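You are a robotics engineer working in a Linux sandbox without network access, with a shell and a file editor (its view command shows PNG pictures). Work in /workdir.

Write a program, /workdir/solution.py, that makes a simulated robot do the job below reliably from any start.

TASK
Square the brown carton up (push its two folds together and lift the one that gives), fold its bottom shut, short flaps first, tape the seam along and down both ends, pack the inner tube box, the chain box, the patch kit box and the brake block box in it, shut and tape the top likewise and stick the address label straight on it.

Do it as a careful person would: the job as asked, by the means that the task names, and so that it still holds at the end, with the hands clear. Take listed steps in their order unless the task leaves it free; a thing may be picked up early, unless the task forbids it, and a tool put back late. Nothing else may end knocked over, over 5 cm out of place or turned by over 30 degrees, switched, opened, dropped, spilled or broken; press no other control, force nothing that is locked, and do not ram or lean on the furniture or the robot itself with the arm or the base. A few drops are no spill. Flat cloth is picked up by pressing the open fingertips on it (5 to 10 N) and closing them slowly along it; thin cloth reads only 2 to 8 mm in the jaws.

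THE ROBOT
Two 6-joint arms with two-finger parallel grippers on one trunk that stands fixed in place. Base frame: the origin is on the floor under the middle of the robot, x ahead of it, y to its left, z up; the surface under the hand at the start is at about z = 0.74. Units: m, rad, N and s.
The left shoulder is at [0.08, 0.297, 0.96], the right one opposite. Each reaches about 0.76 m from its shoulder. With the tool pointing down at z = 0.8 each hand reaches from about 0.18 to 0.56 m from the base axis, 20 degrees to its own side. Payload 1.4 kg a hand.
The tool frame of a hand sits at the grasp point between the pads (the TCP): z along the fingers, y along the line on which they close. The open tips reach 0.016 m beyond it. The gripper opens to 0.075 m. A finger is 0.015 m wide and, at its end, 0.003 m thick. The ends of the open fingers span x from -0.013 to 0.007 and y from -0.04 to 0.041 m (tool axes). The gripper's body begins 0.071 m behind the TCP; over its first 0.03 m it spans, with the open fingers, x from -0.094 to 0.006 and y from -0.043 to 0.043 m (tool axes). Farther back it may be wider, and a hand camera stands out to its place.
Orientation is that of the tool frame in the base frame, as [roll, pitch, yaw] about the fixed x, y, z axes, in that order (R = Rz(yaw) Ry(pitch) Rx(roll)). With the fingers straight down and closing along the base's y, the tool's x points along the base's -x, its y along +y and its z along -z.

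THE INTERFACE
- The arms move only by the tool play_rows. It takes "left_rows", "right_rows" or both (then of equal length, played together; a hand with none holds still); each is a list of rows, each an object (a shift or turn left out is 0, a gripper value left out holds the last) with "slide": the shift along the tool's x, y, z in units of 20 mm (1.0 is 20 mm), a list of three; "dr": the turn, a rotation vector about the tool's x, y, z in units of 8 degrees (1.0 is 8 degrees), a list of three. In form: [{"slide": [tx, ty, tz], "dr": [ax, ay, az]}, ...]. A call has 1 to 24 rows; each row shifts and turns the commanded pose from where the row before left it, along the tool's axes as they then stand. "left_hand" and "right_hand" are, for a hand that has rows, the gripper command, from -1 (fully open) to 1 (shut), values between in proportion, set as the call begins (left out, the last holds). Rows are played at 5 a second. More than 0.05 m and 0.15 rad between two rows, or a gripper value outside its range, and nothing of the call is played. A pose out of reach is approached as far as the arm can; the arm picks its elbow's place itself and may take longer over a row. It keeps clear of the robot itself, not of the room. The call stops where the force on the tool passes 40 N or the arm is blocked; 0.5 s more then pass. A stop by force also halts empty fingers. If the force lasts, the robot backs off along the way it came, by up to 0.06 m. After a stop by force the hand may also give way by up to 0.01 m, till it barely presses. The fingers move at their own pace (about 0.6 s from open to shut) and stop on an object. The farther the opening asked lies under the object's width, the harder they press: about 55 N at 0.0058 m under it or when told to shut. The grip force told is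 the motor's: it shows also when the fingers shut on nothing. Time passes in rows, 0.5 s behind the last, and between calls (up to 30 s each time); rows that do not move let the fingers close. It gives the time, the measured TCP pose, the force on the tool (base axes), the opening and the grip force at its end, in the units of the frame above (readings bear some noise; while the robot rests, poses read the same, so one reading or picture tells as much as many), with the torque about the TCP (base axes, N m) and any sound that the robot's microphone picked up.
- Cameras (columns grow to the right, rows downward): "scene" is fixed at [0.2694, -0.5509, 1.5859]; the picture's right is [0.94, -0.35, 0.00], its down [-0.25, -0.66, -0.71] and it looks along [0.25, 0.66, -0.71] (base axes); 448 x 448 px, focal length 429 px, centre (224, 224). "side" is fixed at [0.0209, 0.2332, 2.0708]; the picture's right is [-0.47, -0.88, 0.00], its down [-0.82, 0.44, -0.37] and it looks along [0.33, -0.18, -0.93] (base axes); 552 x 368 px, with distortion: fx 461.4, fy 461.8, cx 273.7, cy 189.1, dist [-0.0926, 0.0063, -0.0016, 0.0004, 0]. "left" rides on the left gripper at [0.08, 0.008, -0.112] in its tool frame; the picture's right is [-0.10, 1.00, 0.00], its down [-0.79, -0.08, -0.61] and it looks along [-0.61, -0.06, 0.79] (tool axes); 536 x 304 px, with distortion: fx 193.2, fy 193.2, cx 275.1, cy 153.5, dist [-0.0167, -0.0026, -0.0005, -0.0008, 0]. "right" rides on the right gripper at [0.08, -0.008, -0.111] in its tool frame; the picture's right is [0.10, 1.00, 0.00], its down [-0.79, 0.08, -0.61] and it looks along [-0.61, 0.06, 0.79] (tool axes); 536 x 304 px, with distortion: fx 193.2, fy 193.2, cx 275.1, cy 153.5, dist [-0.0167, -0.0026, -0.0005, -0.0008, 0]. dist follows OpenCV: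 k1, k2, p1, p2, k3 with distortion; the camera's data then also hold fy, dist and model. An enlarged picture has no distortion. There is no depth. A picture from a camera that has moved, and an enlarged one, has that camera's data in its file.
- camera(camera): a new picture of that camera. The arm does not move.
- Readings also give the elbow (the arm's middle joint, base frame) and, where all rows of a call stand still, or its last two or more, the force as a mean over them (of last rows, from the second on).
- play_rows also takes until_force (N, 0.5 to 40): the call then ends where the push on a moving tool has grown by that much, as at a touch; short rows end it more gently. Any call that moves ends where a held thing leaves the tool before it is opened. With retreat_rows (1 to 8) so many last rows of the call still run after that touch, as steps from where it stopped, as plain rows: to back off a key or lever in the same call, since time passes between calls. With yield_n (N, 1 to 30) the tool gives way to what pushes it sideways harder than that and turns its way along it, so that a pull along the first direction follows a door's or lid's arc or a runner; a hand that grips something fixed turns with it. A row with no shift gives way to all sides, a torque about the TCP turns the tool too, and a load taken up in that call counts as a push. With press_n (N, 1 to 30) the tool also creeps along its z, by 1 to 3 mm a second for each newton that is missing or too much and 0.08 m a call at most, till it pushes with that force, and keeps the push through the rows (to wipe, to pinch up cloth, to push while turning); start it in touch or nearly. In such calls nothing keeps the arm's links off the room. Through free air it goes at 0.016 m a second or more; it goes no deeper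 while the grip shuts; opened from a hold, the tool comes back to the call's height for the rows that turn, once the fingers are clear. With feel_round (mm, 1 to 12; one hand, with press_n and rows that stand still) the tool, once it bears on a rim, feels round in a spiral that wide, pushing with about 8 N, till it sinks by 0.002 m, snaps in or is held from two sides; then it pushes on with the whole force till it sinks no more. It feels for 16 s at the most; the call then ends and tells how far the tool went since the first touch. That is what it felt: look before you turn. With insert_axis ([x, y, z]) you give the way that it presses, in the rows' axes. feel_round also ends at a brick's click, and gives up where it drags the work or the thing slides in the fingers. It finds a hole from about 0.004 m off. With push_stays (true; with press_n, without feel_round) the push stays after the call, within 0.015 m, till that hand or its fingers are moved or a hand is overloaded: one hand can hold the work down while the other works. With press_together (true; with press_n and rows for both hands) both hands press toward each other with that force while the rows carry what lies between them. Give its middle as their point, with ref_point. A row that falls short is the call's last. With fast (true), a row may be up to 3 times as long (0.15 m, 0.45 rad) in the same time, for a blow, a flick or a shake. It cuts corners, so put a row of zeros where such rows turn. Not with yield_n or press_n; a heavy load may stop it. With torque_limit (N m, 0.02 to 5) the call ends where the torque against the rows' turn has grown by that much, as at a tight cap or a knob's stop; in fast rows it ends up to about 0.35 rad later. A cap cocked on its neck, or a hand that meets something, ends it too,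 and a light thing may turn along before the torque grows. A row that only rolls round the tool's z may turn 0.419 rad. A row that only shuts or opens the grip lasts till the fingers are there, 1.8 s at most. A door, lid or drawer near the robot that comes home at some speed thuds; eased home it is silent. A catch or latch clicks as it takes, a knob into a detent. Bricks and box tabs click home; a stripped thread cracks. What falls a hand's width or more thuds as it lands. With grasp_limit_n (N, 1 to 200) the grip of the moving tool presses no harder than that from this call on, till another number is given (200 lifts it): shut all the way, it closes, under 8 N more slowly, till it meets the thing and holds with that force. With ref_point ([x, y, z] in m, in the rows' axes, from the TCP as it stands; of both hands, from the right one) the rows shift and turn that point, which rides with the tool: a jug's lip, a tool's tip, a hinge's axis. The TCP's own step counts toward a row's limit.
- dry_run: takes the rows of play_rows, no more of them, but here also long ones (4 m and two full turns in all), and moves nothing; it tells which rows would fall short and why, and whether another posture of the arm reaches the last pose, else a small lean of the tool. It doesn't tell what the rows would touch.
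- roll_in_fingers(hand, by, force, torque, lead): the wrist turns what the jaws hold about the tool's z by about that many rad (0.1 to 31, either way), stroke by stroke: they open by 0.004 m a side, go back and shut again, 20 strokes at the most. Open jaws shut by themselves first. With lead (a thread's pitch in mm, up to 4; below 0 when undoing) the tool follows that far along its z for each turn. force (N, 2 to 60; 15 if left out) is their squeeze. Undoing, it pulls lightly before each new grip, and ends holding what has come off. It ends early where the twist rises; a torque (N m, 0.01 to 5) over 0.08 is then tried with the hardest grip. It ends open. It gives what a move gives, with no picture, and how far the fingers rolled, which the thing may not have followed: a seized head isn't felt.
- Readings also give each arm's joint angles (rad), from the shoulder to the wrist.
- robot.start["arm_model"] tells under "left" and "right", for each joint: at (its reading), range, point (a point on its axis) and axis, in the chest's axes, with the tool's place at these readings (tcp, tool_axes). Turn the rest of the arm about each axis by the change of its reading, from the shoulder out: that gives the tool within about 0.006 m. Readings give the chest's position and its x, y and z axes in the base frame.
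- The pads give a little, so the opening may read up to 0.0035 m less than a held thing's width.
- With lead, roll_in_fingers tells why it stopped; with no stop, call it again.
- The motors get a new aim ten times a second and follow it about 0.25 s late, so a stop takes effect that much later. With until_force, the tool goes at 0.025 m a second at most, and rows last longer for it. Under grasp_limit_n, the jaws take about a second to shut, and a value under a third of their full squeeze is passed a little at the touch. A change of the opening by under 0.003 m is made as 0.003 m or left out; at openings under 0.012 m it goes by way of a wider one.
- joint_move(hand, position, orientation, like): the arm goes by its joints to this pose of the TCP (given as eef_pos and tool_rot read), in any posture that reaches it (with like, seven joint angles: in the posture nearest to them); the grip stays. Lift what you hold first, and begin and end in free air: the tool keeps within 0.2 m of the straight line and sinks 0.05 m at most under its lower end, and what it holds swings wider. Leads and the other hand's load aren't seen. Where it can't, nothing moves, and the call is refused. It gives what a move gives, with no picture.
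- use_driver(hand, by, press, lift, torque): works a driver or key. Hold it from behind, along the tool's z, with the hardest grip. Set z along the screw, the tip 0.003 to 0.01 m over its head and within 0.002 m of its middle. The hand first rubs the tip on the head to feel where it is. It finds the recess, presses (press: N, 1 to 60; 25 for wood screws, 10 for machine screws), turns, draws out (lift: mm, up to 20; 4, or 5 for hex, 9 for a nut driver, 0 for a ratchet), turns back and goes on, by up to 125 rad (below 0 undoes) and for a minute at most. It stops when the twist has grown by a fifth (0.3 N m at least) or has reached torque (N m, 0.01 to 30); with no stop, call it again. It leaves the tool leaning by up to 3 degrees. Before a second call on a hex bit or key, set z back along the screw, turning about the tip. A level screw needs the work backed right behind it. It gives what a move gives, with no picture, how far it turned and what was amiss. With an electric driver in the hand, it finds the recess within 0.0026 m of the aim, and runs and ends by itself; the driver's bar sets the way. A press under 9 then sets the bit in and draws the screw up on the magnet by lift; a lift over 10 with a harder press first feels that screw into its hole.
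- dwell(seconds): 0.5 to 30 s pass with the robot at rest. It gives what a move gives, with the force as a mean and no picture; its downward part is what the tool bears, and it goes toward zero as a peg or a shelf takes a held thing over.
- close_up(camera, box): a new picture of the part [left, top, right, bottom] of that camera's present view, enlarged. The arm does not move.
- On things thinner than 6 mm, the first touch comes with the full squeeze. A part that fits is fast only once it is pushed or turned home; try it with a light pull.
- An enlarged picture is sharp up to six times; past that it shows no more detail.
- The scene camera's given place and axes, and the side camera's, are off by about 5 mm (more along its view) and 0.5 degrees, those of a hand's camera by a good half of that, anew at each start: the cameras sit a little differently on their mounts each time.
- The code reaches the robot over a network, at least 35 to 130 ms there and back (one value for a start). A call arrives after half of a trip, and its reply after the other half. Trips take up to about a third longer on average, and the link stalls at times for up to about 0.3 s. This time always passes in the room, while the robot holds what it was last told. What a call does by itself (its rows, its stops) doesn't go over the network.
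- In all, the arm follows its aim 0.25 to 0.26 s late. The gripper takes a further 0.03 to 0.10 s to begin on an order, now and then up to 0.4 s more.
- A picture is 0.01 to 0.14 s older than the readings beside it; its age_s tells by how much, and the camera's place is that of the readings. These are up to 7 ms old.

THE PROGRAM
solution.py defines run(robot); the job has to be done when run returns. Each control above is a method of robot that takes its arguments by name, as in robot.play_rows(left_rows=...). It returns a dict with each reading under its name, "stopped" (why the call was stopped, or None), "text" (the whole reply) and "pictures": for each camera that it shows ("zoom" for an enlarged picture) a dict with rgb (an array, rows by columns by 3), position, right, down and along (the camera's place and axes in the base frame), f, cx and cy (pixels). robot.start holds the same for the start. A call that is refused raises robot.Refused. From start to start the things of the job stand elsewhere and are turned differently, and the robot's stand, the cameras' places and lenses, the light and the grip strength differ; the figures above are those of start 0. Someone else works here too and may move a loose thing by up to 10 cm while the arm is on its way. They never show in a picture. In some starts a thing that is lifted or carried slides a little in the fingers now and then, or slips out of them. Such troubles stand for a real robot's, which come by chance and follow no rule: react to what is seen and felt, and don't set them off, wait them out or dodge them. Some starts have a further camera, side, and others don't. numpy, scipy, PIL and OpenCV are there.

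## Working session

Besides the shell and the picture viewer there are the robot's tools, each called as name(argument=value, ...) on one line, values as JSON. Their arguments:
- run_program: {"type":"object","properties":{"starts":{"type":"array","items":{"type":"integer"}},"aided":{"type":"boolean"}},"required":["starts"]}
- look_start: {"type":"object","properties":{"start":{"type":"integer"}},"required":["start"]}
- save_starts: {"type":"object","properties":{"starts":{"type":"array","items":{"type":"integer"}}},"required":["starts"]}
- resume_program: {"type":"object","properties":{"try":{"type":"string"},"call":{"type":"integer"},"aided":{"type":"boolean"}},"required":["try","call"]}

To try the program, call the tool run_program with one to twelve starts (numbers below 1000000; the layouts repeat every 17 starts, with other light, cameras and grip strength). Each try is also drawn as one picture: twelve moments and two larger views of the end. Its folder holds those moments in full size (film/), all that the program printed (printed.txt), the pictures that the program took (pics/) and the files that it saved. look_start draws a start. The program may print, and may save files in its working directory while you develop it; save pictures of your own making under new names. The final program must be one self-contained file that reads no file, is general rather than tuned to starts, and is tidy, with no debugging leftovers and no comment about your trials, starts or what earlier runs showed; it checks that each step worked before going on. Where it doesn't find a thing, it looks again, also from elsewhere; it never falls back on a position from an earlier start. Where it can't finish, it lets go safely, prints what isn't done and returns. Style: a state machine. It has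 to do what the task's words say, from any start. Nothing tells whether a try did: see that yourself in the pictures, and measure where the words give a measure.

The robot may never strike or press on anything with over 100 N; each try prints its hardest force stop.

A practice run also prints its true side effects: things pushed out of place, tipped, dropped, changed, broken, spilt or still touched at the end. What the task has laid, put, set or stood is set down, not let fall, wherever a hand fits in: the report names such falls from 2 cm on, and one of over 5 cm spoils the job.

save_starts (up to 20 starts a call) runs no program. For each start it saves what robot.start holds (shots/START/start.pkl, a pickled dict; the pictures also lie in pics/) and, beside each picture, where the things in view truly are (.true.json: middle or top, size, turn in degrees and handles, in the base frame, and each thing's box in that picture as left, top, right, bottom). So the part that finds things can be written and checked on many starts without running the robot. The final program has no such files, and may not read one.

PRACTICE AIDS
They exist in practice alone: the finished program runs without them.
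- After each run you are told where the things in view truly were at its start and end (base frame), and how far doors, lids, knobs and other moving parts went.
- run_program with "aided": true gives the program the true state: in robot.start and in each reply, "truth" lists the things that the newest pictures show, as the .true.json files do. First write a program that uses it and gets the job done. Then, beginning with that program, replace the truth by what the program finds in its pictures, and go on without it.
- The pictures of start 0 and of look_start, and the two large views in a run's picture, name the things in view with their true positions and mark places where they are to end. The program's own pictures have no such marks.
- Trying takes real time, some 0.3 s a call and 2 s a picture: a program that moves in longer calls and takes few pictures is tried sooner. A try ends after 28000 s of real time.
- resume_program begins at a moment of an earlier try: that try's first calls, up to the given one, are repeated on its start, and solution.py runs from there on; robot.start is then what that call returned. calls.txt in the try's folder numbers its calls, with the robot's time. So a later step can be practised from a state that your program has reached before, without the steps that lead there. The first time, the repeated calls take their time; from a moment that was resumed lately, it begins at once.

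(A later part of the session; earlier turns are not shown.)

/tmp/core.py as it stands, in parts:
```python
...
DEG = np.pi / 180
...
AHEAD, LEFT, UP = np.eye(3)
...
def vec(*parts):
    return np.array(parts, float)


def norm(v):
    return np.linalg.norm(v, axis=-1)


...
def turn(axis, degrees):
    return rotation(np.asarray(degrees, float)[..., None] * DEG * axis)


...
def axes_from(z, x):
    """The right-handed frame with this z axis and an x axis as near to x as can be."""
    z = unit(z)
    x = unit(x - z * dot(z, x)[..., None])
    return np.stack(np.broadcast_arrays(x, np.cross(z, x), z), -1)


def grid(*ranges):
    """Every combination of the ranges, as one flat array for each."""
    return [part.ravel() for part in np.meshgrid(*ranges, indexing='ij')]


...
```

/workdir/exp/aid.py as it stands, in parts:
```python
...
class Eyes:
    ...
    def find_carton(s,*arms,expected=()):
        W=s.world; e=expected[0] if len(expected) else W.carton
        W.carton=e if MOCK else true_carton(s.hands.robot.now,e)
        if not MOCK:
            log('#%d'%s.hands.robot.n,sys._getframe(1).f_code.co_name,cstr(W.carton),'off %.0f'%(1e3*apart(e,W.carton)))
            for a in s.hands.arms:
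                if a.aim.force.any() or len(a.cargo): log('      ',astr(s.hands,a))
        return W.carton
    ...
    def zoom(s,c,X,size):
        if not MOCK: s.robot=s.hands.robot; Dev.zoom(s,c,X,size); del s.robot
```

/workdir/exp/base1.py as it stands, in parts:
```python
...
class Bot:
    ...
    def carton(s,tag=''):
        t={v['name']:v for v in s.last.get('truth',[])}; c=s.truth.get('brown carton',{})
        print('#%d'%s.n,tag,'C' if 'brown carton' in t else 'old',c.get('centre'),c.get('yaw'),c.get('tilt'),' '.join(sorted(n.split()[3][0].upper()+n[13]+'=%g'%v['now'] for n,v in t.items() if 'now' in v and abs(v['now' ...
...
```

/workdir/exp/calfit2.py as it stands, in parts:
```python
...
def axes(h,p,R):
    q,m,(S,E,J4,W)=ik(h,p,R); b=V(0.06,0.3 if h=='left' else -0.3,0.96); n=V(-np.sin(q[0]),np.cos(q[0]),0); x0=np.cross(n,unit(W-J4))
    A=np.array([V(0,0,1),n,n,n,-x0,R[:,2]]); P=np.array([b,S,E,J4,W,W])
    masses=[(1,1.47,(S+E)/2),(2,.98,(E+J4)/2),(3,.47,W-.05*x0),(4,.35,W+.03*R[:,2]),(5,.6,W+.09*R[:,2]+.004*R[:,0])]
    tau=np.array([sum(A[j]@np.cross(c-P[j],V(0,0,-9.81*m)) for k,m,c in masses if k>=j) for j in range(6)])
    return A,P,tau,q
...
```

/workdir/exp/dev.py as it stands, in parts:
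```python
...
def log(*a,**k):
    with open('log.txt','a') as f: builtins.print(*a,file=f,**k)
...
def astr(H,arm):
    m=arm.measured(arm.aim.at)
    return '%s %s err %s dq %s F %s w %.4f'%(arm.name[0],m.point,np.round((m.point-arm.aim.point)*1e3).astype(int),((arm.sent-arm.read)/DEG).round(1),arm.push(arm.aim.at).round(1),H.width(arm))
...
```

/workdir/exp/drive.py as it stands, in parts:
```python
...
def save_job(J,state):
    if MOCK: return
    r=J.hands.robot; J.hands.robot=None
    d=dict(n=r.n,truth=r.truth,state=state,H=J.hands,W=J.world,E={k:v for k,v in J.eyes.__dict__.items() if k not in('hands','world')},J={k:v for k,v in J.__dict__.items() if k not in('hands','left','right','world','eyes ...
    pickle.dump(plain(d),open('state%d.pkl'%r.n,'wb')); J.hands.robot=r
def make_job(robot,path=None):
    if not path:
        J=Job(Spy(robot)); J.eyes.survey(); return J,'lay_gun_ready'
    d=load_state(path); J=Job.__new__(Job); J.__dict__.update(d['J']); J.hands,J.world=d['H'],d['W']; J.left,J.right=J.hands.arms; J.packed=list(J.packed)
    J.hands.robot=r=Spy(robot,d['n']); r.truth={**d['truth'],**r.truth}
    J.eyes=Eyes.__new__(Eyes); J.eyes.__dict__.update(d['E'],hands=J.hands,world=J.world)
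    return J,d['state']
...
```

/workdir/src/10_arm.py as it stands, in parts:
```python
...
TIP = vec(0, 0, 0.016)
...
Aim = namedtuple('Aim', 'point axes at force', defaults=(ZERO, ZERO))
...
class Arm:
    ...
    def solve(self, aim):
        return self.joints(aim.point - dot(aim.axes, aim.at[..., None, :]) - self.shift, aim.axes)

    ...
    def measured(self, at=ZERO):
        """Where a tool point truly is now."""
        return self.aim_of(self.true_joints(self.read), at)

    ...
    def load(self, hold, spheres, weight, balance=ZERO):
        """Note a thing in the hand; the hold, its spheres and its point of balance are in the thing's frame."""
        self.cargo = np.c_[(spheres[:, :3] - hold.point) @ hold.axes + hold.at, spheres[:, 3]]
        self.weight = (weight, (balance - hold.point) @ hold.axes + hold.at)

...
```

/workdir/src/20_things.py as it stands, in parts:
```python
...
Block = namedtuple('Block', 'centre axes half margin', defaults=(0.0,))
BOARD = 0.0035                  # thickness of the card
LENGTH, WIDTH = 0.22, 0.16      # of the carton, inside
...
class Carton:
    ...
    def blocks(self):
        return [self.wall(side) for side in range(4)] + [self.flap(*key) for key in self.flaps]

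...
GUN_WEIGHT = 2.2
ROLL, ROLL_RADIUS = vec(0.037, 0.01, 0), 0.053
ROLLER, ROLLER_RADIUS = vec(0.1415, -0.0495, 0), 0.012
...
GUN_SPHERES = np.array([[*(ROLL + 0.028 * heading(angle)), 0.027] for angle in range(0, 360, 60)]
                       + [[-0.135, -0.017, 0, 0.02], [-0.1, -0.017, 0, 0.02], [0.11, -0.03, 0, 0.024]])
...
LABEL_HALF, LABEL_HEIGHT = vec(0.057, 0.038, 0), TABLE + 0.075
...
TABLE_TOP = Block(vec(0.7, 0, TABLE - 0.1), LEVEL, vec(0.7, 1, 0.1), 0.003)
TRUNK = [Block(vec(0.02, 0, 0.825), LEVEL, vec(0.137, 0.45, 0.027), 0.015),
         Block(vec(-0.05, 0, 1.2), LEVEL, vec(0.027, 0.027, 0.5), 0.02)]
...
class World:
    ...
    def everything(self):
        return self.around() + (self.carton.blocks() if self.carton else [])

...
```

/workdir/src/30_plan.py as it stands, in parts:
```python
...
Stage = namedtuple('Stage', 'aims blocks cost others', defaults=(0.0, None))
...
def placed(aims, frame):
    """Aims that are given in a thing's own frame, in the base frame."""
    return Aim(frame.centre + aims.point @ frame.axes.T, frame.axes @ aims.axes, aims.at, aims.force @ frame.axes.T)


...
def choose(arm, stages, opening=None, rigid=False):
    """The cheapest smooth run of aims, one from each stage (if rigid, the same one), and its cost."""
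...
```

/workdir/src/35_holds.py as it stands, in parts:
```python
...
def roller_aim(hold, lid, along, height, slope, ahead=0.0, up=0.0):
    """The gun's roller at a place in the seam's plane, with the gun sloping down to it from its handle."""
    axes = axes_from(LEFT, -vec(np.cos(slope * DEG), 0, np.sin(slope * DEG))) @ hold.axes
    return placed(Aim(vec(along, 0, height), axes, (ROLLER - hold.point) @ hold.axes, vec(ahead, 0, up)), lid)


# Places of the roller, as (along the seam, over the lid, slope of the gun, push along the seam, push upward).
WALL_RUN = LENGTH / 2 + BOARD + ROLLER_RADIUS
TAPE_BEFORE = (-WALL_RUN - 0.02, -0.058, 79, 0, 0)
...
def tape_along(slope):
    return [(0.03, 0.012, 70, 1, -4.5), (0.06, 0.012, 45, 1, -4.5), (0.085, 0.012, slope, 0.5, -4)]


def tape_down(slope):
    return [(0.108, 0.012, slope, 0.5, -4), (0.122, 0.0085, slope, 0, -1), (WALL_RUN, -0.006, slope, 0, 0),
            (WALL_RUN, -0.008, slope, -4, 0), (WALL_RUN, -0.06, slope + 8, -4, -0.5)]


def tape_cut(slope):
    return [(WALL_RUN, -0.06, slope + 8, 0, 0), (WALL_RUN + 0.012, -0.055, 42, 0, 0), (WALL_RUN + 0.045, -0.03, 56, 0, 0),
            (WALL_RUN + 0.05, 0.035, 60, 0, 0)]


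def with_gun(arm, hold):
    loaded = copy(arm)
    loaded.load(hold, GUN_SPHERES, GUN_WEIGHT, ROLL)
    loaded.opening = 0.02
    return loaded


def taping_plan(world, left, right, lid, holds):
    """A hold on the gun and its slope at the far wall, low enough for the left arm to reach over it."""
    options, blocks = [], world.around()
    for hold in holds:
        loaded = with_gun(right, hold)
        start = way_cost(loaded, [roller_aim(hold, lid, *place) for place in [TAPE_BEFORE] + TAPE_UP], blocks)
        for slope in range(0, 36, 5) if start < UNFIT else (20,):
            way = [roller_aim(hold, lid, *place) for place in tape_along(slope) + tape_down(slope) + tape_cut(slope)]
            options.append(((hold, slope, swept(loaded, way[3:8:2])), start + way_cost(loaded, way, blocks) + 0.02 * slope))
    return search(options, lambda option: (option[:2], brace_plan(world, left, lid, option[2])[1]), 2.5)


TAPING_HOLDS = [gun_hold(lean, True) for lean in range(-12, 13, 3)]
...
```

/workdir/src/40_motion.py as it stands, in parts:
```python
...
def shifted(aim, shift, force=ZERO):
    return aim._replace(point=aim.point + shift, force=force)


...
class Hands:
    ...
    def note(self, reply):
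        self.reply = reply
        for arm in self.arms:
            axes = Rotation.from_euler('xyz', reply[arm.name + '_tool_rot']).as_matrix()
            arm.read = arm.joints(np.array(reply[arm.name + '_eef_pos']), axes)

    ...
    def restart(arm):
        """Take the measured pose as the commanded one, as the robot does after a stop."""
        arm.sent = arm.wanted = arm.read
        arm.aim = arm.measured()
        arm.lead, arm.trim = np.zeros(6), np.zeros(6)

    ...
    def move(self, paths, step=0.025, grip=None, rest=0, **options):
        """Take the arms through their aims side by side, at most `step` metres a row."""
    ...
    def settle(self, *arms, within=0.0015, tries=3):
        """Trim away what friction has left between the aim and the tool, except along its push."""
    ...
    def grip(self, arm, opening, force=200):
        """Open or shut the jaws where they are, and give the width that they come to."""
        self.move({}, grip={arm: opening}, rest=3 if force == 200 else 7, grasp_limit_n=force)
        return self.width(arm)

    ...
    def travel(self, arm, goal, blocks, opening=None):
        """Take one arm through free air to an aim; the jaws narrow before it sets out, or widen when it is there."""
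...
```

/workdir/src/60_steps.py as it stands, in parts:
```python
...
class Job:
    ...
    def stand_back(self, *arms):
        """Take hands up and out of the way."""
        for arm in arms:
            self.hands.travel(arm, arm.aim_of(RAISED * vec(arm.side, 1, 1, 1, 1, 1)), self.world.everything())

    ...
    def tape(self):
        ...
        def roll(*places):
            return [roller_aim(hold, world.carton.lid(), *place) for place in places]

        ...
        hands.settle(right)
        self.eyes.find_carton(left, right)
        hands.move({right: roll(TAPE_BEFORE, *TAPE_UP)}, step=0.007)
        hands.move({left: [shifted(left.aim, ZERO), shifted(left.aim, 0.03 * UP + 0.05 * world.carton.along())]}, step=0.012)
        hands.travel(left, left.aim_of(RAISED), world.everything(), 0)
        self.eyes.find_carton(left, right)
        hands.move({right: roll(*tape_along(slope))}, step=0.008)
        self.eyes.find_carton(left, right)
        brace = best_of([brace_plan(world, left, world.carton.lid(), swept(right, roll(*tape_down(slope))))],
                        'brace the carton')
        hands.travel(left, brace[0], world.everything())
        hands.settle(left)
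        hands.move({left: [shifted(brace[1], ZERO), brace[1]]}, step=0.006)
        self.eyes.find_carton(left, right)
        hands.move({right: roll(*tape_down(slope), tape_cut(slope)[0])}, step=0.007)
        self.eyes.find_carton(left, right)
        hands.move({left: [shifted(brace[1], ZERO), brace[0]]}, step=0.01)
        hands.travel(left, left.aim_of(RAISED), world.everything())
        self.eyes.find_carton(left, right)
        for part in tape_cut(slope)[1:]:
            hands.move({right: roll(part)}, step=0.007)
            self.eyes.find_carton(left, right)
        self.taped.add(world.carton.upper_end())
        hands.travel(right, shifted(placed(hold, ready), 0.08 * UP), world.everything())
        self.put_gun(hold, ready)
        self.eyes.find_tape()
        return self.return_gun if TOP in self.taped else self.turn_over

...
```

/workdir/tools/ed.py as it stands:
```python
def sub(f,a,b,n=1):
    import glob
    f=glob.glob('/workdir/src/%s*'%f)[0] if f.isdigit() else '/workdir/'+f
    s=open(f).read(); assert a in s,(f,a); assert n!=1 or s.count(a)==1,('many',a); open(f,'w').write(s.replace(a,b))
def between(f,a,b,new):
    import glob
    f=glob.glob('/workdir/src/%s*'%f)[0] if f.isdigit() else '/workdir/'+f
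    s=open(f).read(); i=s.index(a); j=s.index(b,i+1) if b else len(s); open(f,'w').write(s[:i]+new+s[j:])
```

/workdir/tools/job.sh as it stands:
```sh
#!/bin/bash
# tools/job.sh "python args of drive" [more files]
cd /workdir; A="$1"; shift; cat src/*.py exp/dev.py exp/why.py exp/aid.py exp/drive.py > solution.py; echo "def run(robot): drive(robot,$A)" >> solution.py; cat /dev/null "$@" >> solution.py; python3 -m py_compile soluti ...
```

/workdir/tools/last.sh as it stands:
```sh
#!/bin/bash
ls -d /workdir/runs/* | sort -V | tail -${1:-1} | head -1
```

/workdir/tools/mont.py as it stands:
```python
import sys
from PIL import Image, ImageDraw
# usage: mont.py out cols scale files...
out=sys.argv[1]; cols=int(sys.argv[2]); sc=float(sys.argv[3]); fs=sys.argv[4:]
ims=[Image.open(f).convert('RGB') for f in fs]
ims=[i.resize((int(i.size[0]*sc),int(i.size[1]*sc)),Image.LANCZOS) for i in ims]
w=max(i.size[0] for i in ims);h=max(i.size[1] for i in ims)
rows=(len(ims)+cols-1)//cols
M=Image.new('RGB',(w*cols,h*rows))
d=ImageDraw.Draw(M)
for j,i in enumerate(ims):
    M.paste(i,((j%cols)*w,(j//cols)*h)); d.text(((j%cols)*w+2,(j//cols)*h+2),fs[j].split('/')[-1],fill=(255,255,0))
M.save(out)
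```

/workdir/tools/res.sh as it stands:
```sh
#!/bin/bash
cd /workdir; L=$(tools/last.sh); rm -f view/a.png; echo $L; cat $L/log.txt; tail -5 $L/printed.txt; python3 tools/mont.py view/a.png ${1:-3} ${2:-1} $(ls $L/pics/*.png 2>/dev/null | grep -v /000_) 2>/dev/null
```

resume_program(try="081_start14", call=259, aided=true)

```text
start 14: the program ran to its end; ended at 836 s after 105 calls; force stops 0; side effects: none; picture: runs/082_start14/film.png
truly, at the start (base frame, m): brown carton middle [0.4, -0.04, 0.742], turned -90.0 degrees; inner tube box middle [0.32, 0.155, 0.761], turned 2.0 degrees; brown carton inside top [0.355, -0.04, 0.823], turned -90.0 degrees; chain box middle [0.298, 0.248, 0.755], turned 59.0 degrees; patch kit box middle [0.45, 0.15, 0.752], turned -93.0 degrees; brake block box middle [0.423, 0.265, 0.755], turned -76.0 degrees; address label middle [0.575, 0.19, 0.815], turned -90.0 degrees; brown carton left bottom flap middle [0.313, -0.01, 0.748], turned to 0.0 degrees (shut 90.0, open 0.0); brown carton front bottom flap middle [0.309, -0.04, 0.742], turned to 0.0 degrees (shut 90.0, open 0.0); brown carton back bottom flap middle [0.309, -0.2, 0.751], turned to 0.0 degrees (shut 90.0, open 0.0); brown carton left wall middle [0.4, -0.01, 0.748], turned to 2.0 degrees (shut 90.0, open 0.0); brown carton right bottom flap middle [0.312, -0.23, 0.745], turned to -0.0 degrees (shut 90.0, open 0.0); brown carton back wall middle [0.4, -0.2, 0.751], turned to 178.0 degrees (shut 90.0, open 0.0); brown carton right wall middle [0.4, -0.23, 0.745], turned to 2.0 degrees (shut 90.0, open 0.0); brown carton left top flap middle [0.487, -0.01, 0.748], turned to 0.0 degrees (shut 90.0, open 0.0); brown carton front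 top flap middle [0.491, -0.04, 0.742], turned to 0.0 degrees (shut 90.0, open 0.0)
truly, at the end (base frame, m): brown carton middle [0.482, -0.109, 0.792], turned -95.0 degrees; inner tube box middle [0.393, -0.149, 0.768], turned 84.0 degrees; brown carton inside top [0.401, -0.102, 0.748], turned -95.0 degrees; chain box middle [0.401, -0.05, 0.762], turned 84.0 degrees; patch kit box middle [0.396, -0.161, 0.801], turned -95.0 degrees; brake block box middle [0.405, -0.049, 0.792], turned 85.0 degrees; address label middle [0.575, 0.19, 0.815], turned -90.0 degrees; red tape gun middle [0.448, -0.436, 0.769], turned 5.0 degrees; brown carton left wall middle [0.411, 0.007, 0.792], turned to 88.2 degrees (shut 90.0, open 0.0); brown carton left top flap middle [0.408, -0.033, 0.839], turned to 90.0 degrees (shut 90.0, open 0.0); label feeder middle [0.601, 0.19, 0.777], turned -90.0 degrees; brown carton left bottom flap middle [0.408, -0.033, 0.745], turned to 89.7 degrees (shut 90.0, open 0.0); brown carton front top flap middle [0.441, -0.106, 0.843], turned to 90.2 degrees (shut 90.0, open 0.0); brown carton back top flap middle [0.359, -0.103, 0.843], turned to 90.3 degrees (shut 90.0, open 0.0); brown carton front bottom flap middle [0.441, -0.106, 0.742], turned to 90.0 degrees (shut 90.0, open 0.0); brown carton right wall middle [0.39, -0.216, 0.792], turned to 88.2 degrees (shut 90.0, open 0.0)
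truly, parts that move: brown carton left bottom flap turns from 90 (shut) to 0 (open) degrees: 0 at the start, 0 to 89.9 on the way, 89.7 at the end; brown carton front bottom flap turns from 90 (shut) to 0 (open) degrees: 0 at the start, 0 to 90.2 on the way, 90 at the end; brown carton back bottom flap turns from 90 (shut) to 0 (open) degrees: 0 at the start, 0 to 90.2 on the way, 90 at the end; brown carton left wall turns from 90 (shut) to 0 (open) degrees: 2 at the start, 2 to 88.2 on the way, 88.2 at the end; brown carton right bottom flap turns from 90 (shut) to 0 (open) degrees: -0 at the start, -0 to 89.9 on the way, 89.7 at the end; brown carton back wall turns from 90 (shut) to 0 (open) degrees: 178 at the start, 91.8 to 178 on the way, 91.8 at the end; brown carton right wall turns from 90 (shut) to 0 (open) degrees: 2 at the start, 2 to 88.2 on the way, 88.2 at the end; brown carton left top flap turns from 90 (shut) to 0 (open) degrees: 0 at the start, 0 to 110.7 on the way, 90 at the end
```

```bash
cd /workdir; tools/res.sh 3 0.8 | sed 's/ B0=90 B1=90 B2=90 B3=90//; s/z \[[-0. ]*1.\]//; s/B.=90 //g'
```

```text
/workdir/runs/082_start14
=== #259 fold_short_flaps t=589 cpu=0 
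#264 approach [ 0.397 -0.101  0.792] yaw 86/-0  th 88 off 0
#268 fold_short_flaps [ 0.397 -0.101  0.792] yaw 86/-0  th 88 T0=61 T2=102 off 0
       l [ 0.397 -0.038  0.896] err [ -5 -19   2] dq [ 0.1  0.   0.3  0.9  1.4 -0.5] F [ 0.8  1.  -0.6] w 0.0000
       r [ 0.393 -0.166  0.826] err [ 0 -5 -5] dq [-0.   0.7  0.1  0.4 -1.1 -0.5] F [-0.5  0.6 -2.3] w 0.0000
#274 fold_short_flaps [ 0.397 -0.101  0.792] yaw 86/0  th 88 T0=102 T2=102 off 0
       l [ 0.385 -0.096  0.825] err [-7  4 -9] dq [ 0.2 -0.1  1.6 -0.7 -1.6 -0.5] F [ 0.9 -1.1 -5.5] w 0.0749
=== #274 fold_long_flaps t=631 cpu=2 
#279 approach [ 0.397 -0.101  0.792] yaw 86/0  th 88 T0=102 T2=102 off 0
       l [ 0.385 -0.096  0.825] err [-7  4 -9] dq [ 0.2 -0.1  1.6 -0.7 -1.6 -0.5] F [ 0.9 -1.1 -5.5] w 0.0749
#284 fold_long_flaps [ 0.396 -0.102  0.792] yaw 86/-0  th 88 T0=89 T2=87 T3=63 off 2
#290 approach [ 0.396 -0.102  0.792] yaw 86/-0  th 88 T0=89 T2=87 T3=64 off 0
#296 fold_long_flaps [ 0.397 -0.103  0.792] yaw 86/-0  th 88 T0=89 T1=26 T2=88 T3=64 off 2
#309 fold_long_flaps [ 0.4   -0.103  0.792] yaw 85/0  th 88 T0=90 T1=90 T2=90 T3=90 off 4
       l [ 0.397 -0.031  0.84 ] err [-6 -1 -5] dq [0.2 1.8 0.6 1.5 2.  0.8] F [  1.1   0.7 -12.8] w 0.0437
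=== #309 tape t=698 cpu=3 
#315 red tape gun [0.422, -0.517, 0.769] 38.0 0 exp [ 0.422 -0.517  0.769] 38
#323 tape [ 0.401 -0.103  0.792] yaw 85/0  th 88 T0=90 T1=90 T2=90 T3=90 off 0
       l [ 0.397 -0.031  0.84 ] err [-6 -1 -5] dq [0.2 1.8 0.7 1.6 2.1 0.8] F [  1.1   0.7 -12.9] w 0.0434
       r [ 0.391 -0.244  0.791] err [4 4 4] dq [ 0.7 -0.1  0.1 -3.9 -0.2 -0.6] F [-18.5   2.4  17.2] w 0.0217
   #324 None ['heard: rip, snap, rip, rip']
   #325 None ['heard: rip']
#329 tape [ 0.4   -0.104  0.792] yaw 85/-0  th 88 T0=90 T1=90 T2=90 T3=90 off 0
       r [ 0.399 -0.115  0.853] err [-1  3 -3] dq [ 0.4  0.  -0.1  1.6 -0.4 -0.3] F [-6.1 -0.3  2. ] w 0.0217
   #330 None ['heard: rip, rip, rip']
   #331 None ['heard: rip, rip']
#331 tape [ 0.4   -0.103  0.792] yaw 85/0  th 88 T0=90 T1=90 T2=90 T3=90 off 0
       r [ 0.408 -0.02   0.858] err [ 0 -1  1] dq [ 0.1  0.4 -0.4 -1.1 -0.4  3.5] F [-0.8  0.7 -3.7] w 0.0217
#334 tape [ 0.401 -0.103  0.792] yaw 85/0  th 88 T0=90 T1=90 T2=90 T3=90 off 0
       l [ 0.348 -0.073  0.839] err [-6  6 -6] dq [0.1 1.6 1.4 2.5 4.2 1.7] F [  0.4   1.3 -13.7] w 0.0000
       r [ 0.408 -0.019  0.858] err [0 0 1] dq [ 0.1  0.5 -0.4 -1.6 -0.4  3.2] F [-0.7  0.5 -3.7] w 0.0217
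   #335 None ['heard: rip, rip, snap, rip']
#335 tape [ 0.401 -0.103  0.792] yaw 85/0  th 88 T0=90 T1=90 T2=90 T3=90 off 0
       l [ 0.348 -0.073  0.839] err [-7  6 -6] dq [0.1 1.6 1.5 2.4 4.3 1.7] F [  0.4   1.3 -13.8] w 0.0000
       r [0.412 0.027 0.779] err [ 1  5 -5] dq [-0.  -0.3 -0.7 -0.6  0.5 -2.7] F [0.  0.6 1.1] w 0.0217
#337 tape [ 0.4   -0.103  0.792] yaw 85/0  th 88 T0=90 T1=90 T2=90 T3=90 off 0
       r [0.412 0.027 0.778] err [ 1  6 -6] dq [-0.  -0.3 -0.6 -0.7  0.5 -3. ] F [0.1 0.5 1.3] w 0.0217
#338 tape [ 0.4   -0.103  0.792] yaw 85/0  th 88 T0=90 T1=90 T2=90 T3=90 off 0
       r [0.413 0.035 0.786] err [ 1  1 -3] dq [-0.  -0.4 -0.5 -0.9  0.6 -1.8] F [-0.   0.6  1.1] w 0.0217
#339 tape [ 0.4   -0.103  0.792] yaw 85/0  th 88 T0=90 T1=90 T2=90 T3=90 off 0
       r [0.417 0.068 0.812] err [ 2  2 -3] dq [-0.  -0.9  0.2  0.2  0.4 -1. ] F [0.  0.  0.1] w 0.0217
   #340 None ['heard: snap']
#340 tape [ 0.4   -0.103  0.792] yaw 85/0  th 88 T0=90 T1=90 T2=90 T3=90 off 0
       r [0.417 0.073 0.878] err [ 2  2 -2] dq [-0.  -0.8 -0.5  0.6  0.6 -0.7] F [-0.1  0.2  0.3] w 0.0217
#346 red tape gun [0.426, -0.522, 0.769] 37.0 0 exp [ 0.422 -0.517  0.769] 38
=== #349 return_gun t=805 cpu=7 
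#355 red tape gun [0.426, -0.522, 0.769] 37.0 0 exp [ 0.426 -0.522  0.769] 37
#364 red tape gun [0.448, -0.436, 0.769] 5.0 0 exp [ 0.448 -0.433  0.769] 5
=== #364 stick_label t=836 cpu=7 
=== end #364
```

View /workdir/view/a.png

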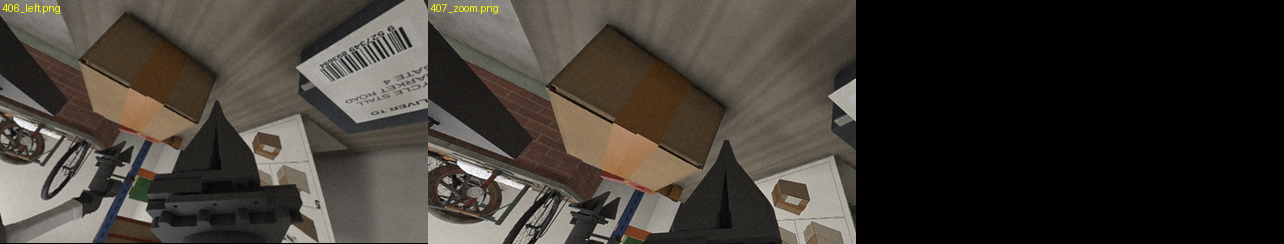

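```bash
cd /workdir; ls runs/082_start14/film; python3 - <<'EOF'
import cv2,glob,numpy as np
F=sorted(glob.glob('/workdir/runs/082_start14/film/*'))
ims=[cv2.resize(cv2.imread(f)[100:350,100:350],None,fx=1.7,fy=1.7,interpolation=cv2.INTER_CUBIC) for f in F[6:11:2]]
cv2.imwrite('/workdir/view/b.png',np.hstack(ims))
EOF
```

```text
00_359s.png
01_379s.png
02_423s.png
03_446s.png
04_495s.png
05_521s.png
06_579s.png
07_615s.png
08_683s.png
09_721s.png
10_805s.png
11_836s.png
```

View /workdir/view/b.png

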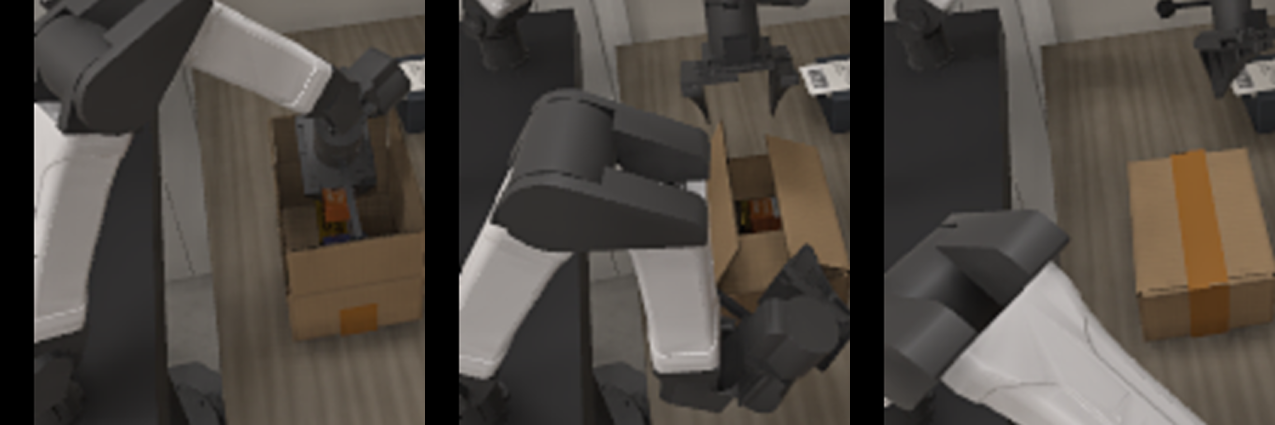

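```bash
cd /workdir; export OMP_NUM_THREADS=1; cat > exp/e37.py <<'EOF'

def run(robot):
    J,_=make_job(robot,'/workdir/runs/082_start14/state309.pkl'); H=J.hands; R=J.right; H.note(robot.start)
    J.eyes.find_carton()
    H.robot.joint_move(hand='right',position=list(robot.start['right_eef_pos']),orientation=list(robot.start['right_tool_rot']))
    for a in H.arms: H.restart(a)
    lid=J.world.carton.lid(); J.world.gun=None
    P=vec(.408,-.019,.858); m=R.measured()
    hold=min(TAPING_HOLDS,key=lambda h:norm(m.point+m.axes@((ROLLER-h.point)@h.axes)-P)); log(m.point+m.axes@((ROLLER-hold.point)@hold.axes))
    slope=min(range(0,36,5),key=lambda s:norm((roller_aim(hold,lid,0,0,s).axes-m.axes).ravel())); log(slope)
    R.load(hold,GUN_SPHERES,GUN_WEIGHT,ROLL); R.opening=0
    for p in tape_along(slope)[-1:]+tape_down(slope)[:-1]+[(WALL_RUN,h,slope+4,-4,-.5) for h in (-.02,-.03,-.036,-.04,-.044,-.048,-.052,-.056,-.06,-.07)]:
        H.move({R:roller_aim(hold,lid,*p)},step=.007); log(np.round(p,3),(R.measured(R.aim.at).point-lid.centre)@lid.axes)
EOF
tools/job.sh None exp/e37.py
```

```text
(no output)
```

resume_program(try="082_start14", call=334, aided=true)

```text
start 14: the program ran to its end; ended at 780 s after 16 calls; force stops 0; side effects: spares carton back top is still touched; spares gun is still touched; picture: runs/083_start14/film.png
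truly, at the start (base frame, m): brown carton middle [0.4, -0.04, 0.742], turned -90.0 degrees; inner tube box middle [0.32, 0.155, 0.761], turned 2.0 degrees; brown carton inside top [0.355, -0.04, 0.823], turned -90.0 degrees; chain box middle [0.298, 0.248, 0.755], turned 59.0 degrees; patch kit box middle [0.45, 0.15, 0.752], turned -93.0 degrees; brake block box middle [0.423, 0.265, 0.755], turned -76.0 degrees; address label middle [0.575, 0.19, 0.815], turned -90.0 degrees; brown carton left bottom flap middle [0.313, -0.01, 0.748], turned to 0.0 degrees (shut 90.0, open 0.0); brown carton front bottom flap middle [0.309, -0.04, 0.742], turned to 0.0 degrees (shut 90.0, open 0.0); brown carton back bottom flap middle [0.309, -0.2, 0.751], turned to 0.0 degrees (shut 90.0, open 0.0); brown carton left wall middle [0.4, -0.01, 0.748], turned to 2.0 degrees (shut 90.0, open 0.0); brown carton right bottom flap middle [0.312, -0.23, 0.745], turned to -0.0 degrees (shut 90.0, open 0.0); brown carton back wall middle [0.4, -0.2, 0.751], turned to 178.0 degrees (shut 90.0, open 0.0); brown carton right wall middle [0.4, -0.23, 0.745], turned to 2.0 degrees (shut 90.0, open 0.0); brown carton left top flap middle [0.487, -0.01, 0.748], turned to 0.0 degrees (shut 90.0, open 0.0); brown carton front top flap middle [0.491, -0.04, 0.742], turned to 0.0 degrees (shut 90.0, open 0.0)
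truly, at the end (base frame, m): brown carton middle [0.482, -0.108, 0.792], turned -95.0 degrees; inner tube box middle [0.394, -0.148, 0.768], turned 84.0 degrees; patch kit box middle [0.397, -0.16, 0.801], turned -95.0 degrees; address label middle [0.575, 0.19, 0.815], turned -90.0 degrees; brown carton back top flap middle [0.359, -0.102, 0.843], turned to 90.3 degrees (shut 90.0, open 0.0); brown carton left top flap middle [0.408, -0.033, 0.839], turned to 90.0 degrees (shut 90.0, open 0.0); brown carton back wall middle [0.319, -0.099, 0.792], turned to 91.8 degrees (shut 90.0, open 0.0); red tape gun middle [0.419, 0.137, 0.862], turned -94.0 degrees; brown carton front top flap middle [0.442, -0.105, 0.843], turned to 90.2 degrees (shut 90.0, open 0.0); brown carton right top flap middle [0.393, -0.174, 0.839], turned to 90.0 degrees (shut 90.0, open 0.0); brown carton left wall middle [0.41, 0.008, 0.792], turned to 88.2 degrees (shut 90.0, open 0.0); brown carton left bottom flap middle [0.408, -0.033, 0.745], turned to 89.7 degrees (shut 90.0, open 0.0); brown carton front bottom flap middle [0.442, -0.105, 0.742], turned to 90.0 degrees (shut 90.0, open 0.0); brown carton right bottom flap middle [0.393, -0.174, 0.745], turned to 89.7 degrees (shut 90.0, open 0.0); brown carton right wall middle [0.39, -0.215, 0.792], turned to 88.2 degrees (shut 90.0, open 0.0); label feeder middle [0.601, 0.19, 0.777], turned -90.0 degrees
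truly, parts that move: brown carton left bottom flap turns from 90 (shut) to 0 (open) degrees: 0 at the start, 0 to 89.9 on the way, 89.7 at the end; brown carton front bottom flap turns from 90 (shut) to 0 (open) degrees: 0 at the start, 0 to 90.2 on the way, 90 at the end; brown carton back bottom flap turns from 90 (shut) to 0 (open) degrees: 0 at the start, 0 to 90.2 on the way, 90 at the end; brown carton left wall turns from 90 (shut) to 0 (open) degrees: 2 at the start, 2 to 88.2 on the way, 88.2 at the end; brown carton right bottom flap turns from 90 (shut) to 0 (open) degrees: -0 at the start, -0 to 89.9 on the way, 89.7 at the end; brown carton back wall turns from 90 (shut) to 0 (open) degrees: 178 at the start, 91.8 to 178 on the way, 91.8 at the end; brown carton right wall turns from 90 (shut) to 0 (open) degrees: 2 at the start, 2 to 88.2 on the way, 88.2 at the end; brown carton left top flap turns from 90 (shut) to 0 (open) degrees: 0 at the start, 0 to 110.7 on the way, 90 at the end
```

```bash
cd /workdir; tools/res.sh 3 0.8
```

```text
/workdir/runs/083_start14
#309 run [ 0.4   -0.103  0.792] yaw 85/0 z [-0. -0.  1.] th 88 T0=90 B0=90 T1=90 B1=90 T2=90 B2=90 T3=90 B3=90 off 0
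       l [ 0.348 -0.076  0.839] err [-55 -46  -5] dq [  4.4   1.4  -0.    3.  -11.1  98. ] F [-3.5 32.6 32.4] w 0.0000
[ 0.408 -0.02   0.856]
15
[ 0.085  0.012 15.     0.5   -4.   ] [ 0.086 -0.001  0.011]
   #312 None ['heard: rip']
[ 0.108  0.012 15.     0.5   -4.   ] [0.106 0.    0.011]
[ 0.122  0.008 15.     0.    -1.   ] [0.123 0.002 0.005]
[ 0.126 -0.006 15.     0.     0.   ] [ 0.127  0.003 -0.008]
   #315 None ['heard: rip']
[ 0.126 -0.008 15.    -4.     0.   ] [ 0.123  0.002 -0.013]
   #316 None ['heard: rip']
[ 0.126 -0.02  19.    -4.    -0.5  ] [ 0.124  0.001 -0.024]
[ 0.126 -0.03  19.    -4.    -0.5  ] [ 0.124  0.002 -0.034]
   #318 None ['heard: rip']
[ 0.126 -0.036 19.    -4.    -0.5  ] [ 0.124  0.002 -0.041]
[ 0.126 -0.04  19.    -4.    -0.5  ] [ 0.124  0.003 -0.045]
   #320 None ['heard: snap, rip']
[ 0.126 -0.044 19.    -4.    -0.5  ] [ 0.124  0.003 -0.05 ]
[ 0.126 -0.048 19.    -4.    -0.5  ] [ 0.124  0.003 -0.054]
[ 0.126 -0.052 19.    -4.    -0.5  ] [ 0.124  0.003 -0.057]
[ 0.126 -0.056 19.    -4.    -0.5  ] [ 0.124  0.003 -0.062]
   #324 None ['heard: rip']
[ 0.126 -0.06  19.    -4.    -0.5  ] [ 0.124  0.003 -0.066]
[ 0.126 -0.07  19.    -4.    -0.5  ] [ 0.124  0.003 -0.076]
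```

```bash
cd /workdir; export OMP_NUM_THREADS=1; cd tools; python3 - <<'EOF'
from ed import *
between('35',"WALL_RUN = ","def with_gun",'''WALL_RUN, WALL_DEPTH = LENGTH / 2 + BOARD + ROLLER_RADIUS, 0.045
TAPE_BEFORE = (-WALL_RUN - 0.02, -WALL_DEPTH, 79, 0, 0)
TAPE_UP = [(-WALL_RUN, -WALL_DEPTH, 79, 0, 0), (-WALL_RUN, -WALL_DEPTH, 79, 4, 0), (-WALL_RUN, -0.015, 79, 4, 0),
           (-WALL_RUN, -0.003, 79, 2.5, 0), (-0.122, 0.0085, 79, 2, -1.5), (-0.1135, 0.012, 79, 1, -4),
           (-0.015, 0.012, 92, 1, -4.5)]
TAPE_OFF = [(WALL_RUN + 0.012, -0.04, 42, 0, 0), (WALL_RUN + 0.045, -0.02, 56, 0, 0), (WALL_RUN + 0.05, 0.045, 60, 0, 0)]


def tape_along(slope):
    return [(0.03, 0.012, 70, 1, -4.5), (0.06, 0.012, 45, 1, -4.5), (0.085, 0.012, slope, 0.5, -4)]


def tape_down(slope):
    return [(0.108, 0.012, slope, 0.5, -4), (0.122, 0.0085, slope, 0, -1), (WALL_RUN, -0.003, slope, 0, 0),
            (WALL_RUN, -0.005, slope, -4, 0), (WALL_RUN, 0.004 - WALL_DEPTH, slope + 6, -4, -0.5),
            (WALL_RUN, 0.004 - WALL_DEPTH, slope + 6, 0, 0)]


''')
sub('35',"tape_down(slope) + tape_cut(slope)]","tape_down(slope) + TAPE_OFF]")
sub('60',"roll(*tape_down(slope), tape_cut(slope)[0])","roll(*tape_down(slope))")
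sub('60',"""        for part in tape_cut(slope)[1:]:
            hands.move({right: roll(part)}, step=0.007)
            self.eyes.find_carton(left, right)
""","""        hands.move({right: roll(*TAPE_OFF)}, step=0.015)
""")
EOF
cd ..; cat > exp/e38.py <<'EOF'

def ltell(J,tag):
    t=J.hands.robot.now.get('address label'); log('#%d'%J.hands.robot.n,tag,t and {k:v for k,v in t.items() if 'box' not in k and k!='name'}); log('    ',astr(J.hands,J.left))
def run(robot):
    J,_=make_job(robot,'/workdir/runs/082_start14/state364.pkl'); H=J.hands; L,R=H.arms; W=J.world; E=J.eyes
    J.stand_back(R)
    lab=W.label; pitch,flip=grid(np.arange(5,31,5),(-1,1)); z=turn(LEFT,pitch)@AHEAD
    holds=Aim(vec(-.057+.02,0,0),axes_from(z,np.outer(flip,LEFT)),TIP)
    lid=W.carton.lid(); goal=Block(lid.centre+.04*lid.axes[:,1]+.02*UP,lid.axes@turn(UP,180)@turn(LEFT,15),LABEL_HALF)
    B=[TABLE_TOP]+TRUNK+W.walls+[W.sign]+W.carton.blocks()
    way,c=choose(L,[Stage(placed(shifted(holds,-.04*AHEAD),lab),B,.05*pitch),Stage(placed(holds,lab),B),Stage(placed(holds,goal),B)],.02,True); log(c,way[1].axes,[(L.solve(a)/DEG).round() for a in way])
    H.travel(L,way[0],W.everything(),.025); H.settle(L); E.zoom('left',lab.centre-.04*AHEAD,.1); ltell(J,'before')
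    H.move({L:way[1]},step=.008); H.settle(L); H.robot.camera(camera='left'); log(H.grip(L,0)); H.robot.camera(camera='left'); ltell(J,'grip')
    save_job(J,'x')
    for d in((-.01,0,.005),(-.03,0,.015),(-.06,0,.03),(-.1,0,.05)):
        H.move({L:shifted(way[1],vec(*d))},step=.006); ltell(J,d); E.zoom('scene',lab.centre+vec(*d),.2)
    H.robot.camera(camera='left'); save_job(J,'x')
EOF
tools/job.sh None exp/e38.py; python3 tools/mock.py runs/082_start14/state364.pkl
```

```text
1.7738195442766973 [[ 0.    -0.423  0.906]
 [-1.     0.     0.   ]
 [ 0.    -0.906 -0.423]] [array([-15.,  35., 152., -72.,  14., -97.]), array([-13.,  38., 143., -65.,  12., -96.]), array([-34.,  32., 102.,  16., -42., -41.])]
#371 before {'centre': [0.575, 0.19, 0.815], 'size': [0.076, 0.114, 0.0], 'yaw': -90.0, 'tilt': 0, 'foot_top_z': [0.814, 0.816]}
     l [0.494 0.186 0.807] err [-4 -4 -8] dq [-0.  0. -0. -0.  0. -0.] F [ 0. -0. -0.] w 0.0250
0.0
#378 grip {'centre': [0.575, 0.19, 0.815], 'size': [0.076, 0.114, 0.0], 'yaw': -90.0, 'tilt': 0, 'foot_top_z': [0.814, 0.816]}
     l [0.541 0.192 0.824] err [3 2 9] dq [ 0. -0.  0. -0. -0.  0.] F [-0.  0.  0.] w 0.0000
#379 (-0.01, 0, 0.005) {'centre': [0.575, 0.19, 0.815], 'size': [0.076, 0.114, 0.0], 'yaw': -90.0, 'tilt': 0, 'foot_top_z': [0.814, 0.816]}
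     l [0.53  0.192 0.828] err [2 2 8] dq [ 0.  0.  0. -0. -0.  0.] F [ 0. -0. -0.] w 0.0000
#380 (-0.03, 0, 0.015) {'centre': [0.575, 0.19, 0.815], 'size': [0.076, 0.114, 0.0], 'yaw': -90.0, 'tilt': 0, 'foot_top_z': [0.814, 0.816]}
     l [0.51  0.192 0.838] err [2 2 8] dq [ 0. -0.  0.  0. -0.  0.] F [-0.  0.  0.] w 0.0000
#381 (-0.06, 0, 0.03) {'centre': [0.575, 0.19, 0.815], 'size': [0.076, 0.114, 0.0], 'yaw': -90.0, 'tilt': 0, 'foot_top_z': [0.814, 0.816]}
     l [0.477 0.193 0.844] err [-1  3 -1] dq [ 0. -0.  0.  0. -0.  0.] F [ 0. -0. -0.] w 0.0000
#382 (-0.1, 0, 0.05) {'centre': [0.575, 0.19, 0.815], 'size': [0.076, 0.114, 0.0], 'yaw': -90.0, 'tilt': 0, 'foot_top_z': [0.814, 0.816]}
     l [0.437 0.193 0.864] err [-1  3 -1] dq [ 0.  0.  0. -0. -0.  0.] F [-0. -0.  0.] w 0.0000
mock ok: 16 calls 90 rows ~29 s, cpu 0.5
```

resume_program(try="082_start14", call=364, aided=true)

```text
start 14: the program ran to its end; ended at 863 s after 22 calls; force stops 0; side effects: spares label is still touched; picture: runs/084_start14/film.png
truly, at the start (base frame, m): brown carton middle [0.4, -0.04, 0.742], turned -90.0 degrees; inner tube box middle [0.32, 0.155, 0.761], turned 2.0 degrees; brown carton inside top [0.355, -0.04, 0.823], turned -90.0 degrees; chain box middle [0.298, 0.248, 0.755], turned 59.0 degrees; patch kit box middle [0.45, 0.15, 0.752], turned -93.0 degrees; brake block box middle [0.423, 0.265, 0.755], turned -76.0 degrees; address label middle [0.575, 0.19, 0.815], turned -90.0 degrees; brown carton left bottom flap middle [0.313, -0.01, 0.748], turned to 0.0 degrees (shut 90.0, open 0.0); brown carton front bottom flap middle [0.309, -0.04, 0.742], turned to 0.0 degrees (shut 90.0, open 0.0); brown carton back bottom flap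 middle [0.309, -0.2, 0.751], turned to 0.0 degrees (shut 90.0, open 0.0); brown carton left wall middle [0.4, -0.01, 0.748], turned to 2.0 degrees (shut 90.0, open 0.0); brown carton right bottom flap middle [0.312, -0.23, 0.745], turned to -0.0 degrees (shut 90.0, open 0.0); brown carton back wall middle [0.4, -0.2, 0.751], turned to 178.0 degrees (shut 90.0, open 0.0); brown carton right wall middle [0.4, -0.23, 0.745], turned to 2.0 degrees (shut 90.0, open 0.0); brown carton left top flap middle [0.487, -0.01, 0.748], turned to 0.0 degrees (shut 90.0, open 0.0); brown carton front top flap middle [0.491, -0.04, 0.742], turned to 0.0 degrees (shut 90.0, open 0.0)
truly, at the end (base frame, m): brown carton middle [0.482, -0.109, 0.792], turned -95.0 degrees; address label middle [0.464, 0.193, 0.842], turned -89.0 degrees; label feeder middle [0.601, 0.19, 0.777], turned -90.0 degrees; brown carton left top flap middle [0.408, -0.033, 0.839], turned to 90.0 degrees (shut 90.0, open 0.0); brown carton front top flap middle [0.441, -0.106, 0.843], turned to 90.2 degrees (shut 90.0, open 0.0); brown carton back top flap middle [0.359, -0.103, 0.843], turned to 90.3 degrees (shut 90.0, open 0.0); brown carton back wall middle [0.319, -0.099, 0.792], turned to 91.8 degrees (shut 90.0, open 0.0); brown carton right top flap middle [0.392, -0.175, 0.839], turned to 90.0 degrees (shut 90.0, open 0.0); brown carton right wall middle [0.39, -0.216, 0.792], turned to 88.2 degrees (shut 90.0, open 0.0)
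truly, parts that move: brown carton left bottom flap turns from 90 (shut) to 0 (open) degrees: 0 at the start, 0 to 0 on the way, 0 at the end; brown carton front bottom flap turns from 90 (shut) to 0 (open) degrees: 0 at the start, 0 to 0 on the way, 0 at the end; brown carton back bottom flap turns from 90 (shut) to 0 (open) degrees: 0 at the start, 0 to 0 on the way, 0 at the end; brown carton left wall turns from 90 (shut) to 0 (open) degrees: 2 at the start, 2 to 88.2 on the way, 88.2 at the end; brown carton right bottom flap turns from 90 (shut) to 0 (open) degrees: -0 at the start, -0 to -0 on the way, -0 at the end; brown carton back wall turns from 90 (shut) to 0 (open) degrees: 178 at the start, 91.8 to 178 on the way, 91.8 at the end; brown carton right wall turns from 90 (shut) to 0 (open) degrees: 2 at the start, 2 to 88.2 on the way, 88.2 at the end; brown carton left top flap turns from 90 (shut) to 0 (open) degrees: 0 at the start, 0 to 90 on the way, 90 at the end
```

```bash
cd /workdir; tools/res.sh 3 0.8
```

```text
/workdir/runs/084_start14
1.7738195442766973 [[ 0.    -0.423  0.906]
 [-1.     0.     0.   ]
 [ 0.    -0.906 -0.423]] [array([-15.,  35., 152., -72.,  14., -97.]), array([-13.,  38., 143., -65.,  12., -96.]), array([-34.,  32., 102.,  16., -42., -41.])]
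#371 before {'centre': [0.575, 0.19, 0.815], 'size': [0.076, 0.114, 0.0], 'yaw': -90.0, 'tilt': 0, 'foot_top_z': [0.814, 0.816]}
     l [0.498 0.189 0.815] err [ 0 -1  0] dq [ 0.3  0.7 -0.2 -1.1 -0.8  1. ] F [ 3.8 -1.4 -1.8] w 0.0248
0.0003
#377 grip {'centre': [0.577, 0.19, 0.823], 'size': [0.076, 0.114, 0.0], 'yaw': -90.0, 'tilt': 0, 'foot_top_z': [0.815, 0.831]}
     l [0.54  0.189 0.82 ] err [ 2 -1  5] dq [ 0.4  0.6 -0.2  0.  -0.9 -0.2] F [ 4.5 -1.4 -2.3] w 0.0003
#378 (-0.01, 0, 0.005) {'centre': [0.566, 0.193, 0.825], 'size': [0.076, 0.114, 0.0], 'yaw': -89.0, 'tilt': 7, 'foot_top_z': [0.815, 0.835]}
     l [0.53  0.189 0.825] err [ 2 -1  5] dq [ 0.3  0.2 -0.  -0.   0.2 -0.4] F [ 0.5  0.5 -0.1] w 0.0003
#380 (-0.03, 0, 0.015) {'centre': [0.545, 0.192, 0.829], 'size': [0.076, 0.114, 0.0], 'yaw': -89.0, 'tilt': 14, 'foot_top_z': [0.815, 0.844]}
     l [0.509 0.189 0.834] err [ 1 -1  4] dq [ 0.6  0.3  0.1 -0.7 -0.5 -0.2] F [0.4 0.4 0.2] w 0.0003
#382 (-0.06, 0, 0.03) {'centre': [0.511, 0.193, 0.836], 'size': [0.076, 0.114, 0.0], 'yaw': -89.0, 'tilt': 22, 'foot_top_z': [0.815, 0.857]}
     l [0.478 0.19  0.847] err [0 0 2] dq [ 0.4  0.4 -0.   0.5 -0.1 -0.3] F [ 3.6 -0.5 -2.1] w 0.0003
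#384 (-0.1, 0, 0.05) {'centre': [0.465, 0.193, 0.843], 'size': [0.076, 0.114, 0.0], 'yaw': -89.0, 'tilt': 39, 'foot_top_z': [0.81, 0.875]}
     l [0.438 0.189 0.866] err [ 0 -1  1] dq [ 0.8  0.5  0.3 -0.1 -0.6 -0.3] F [ 2.3 -0.2 -1.3] w 0.0003
```

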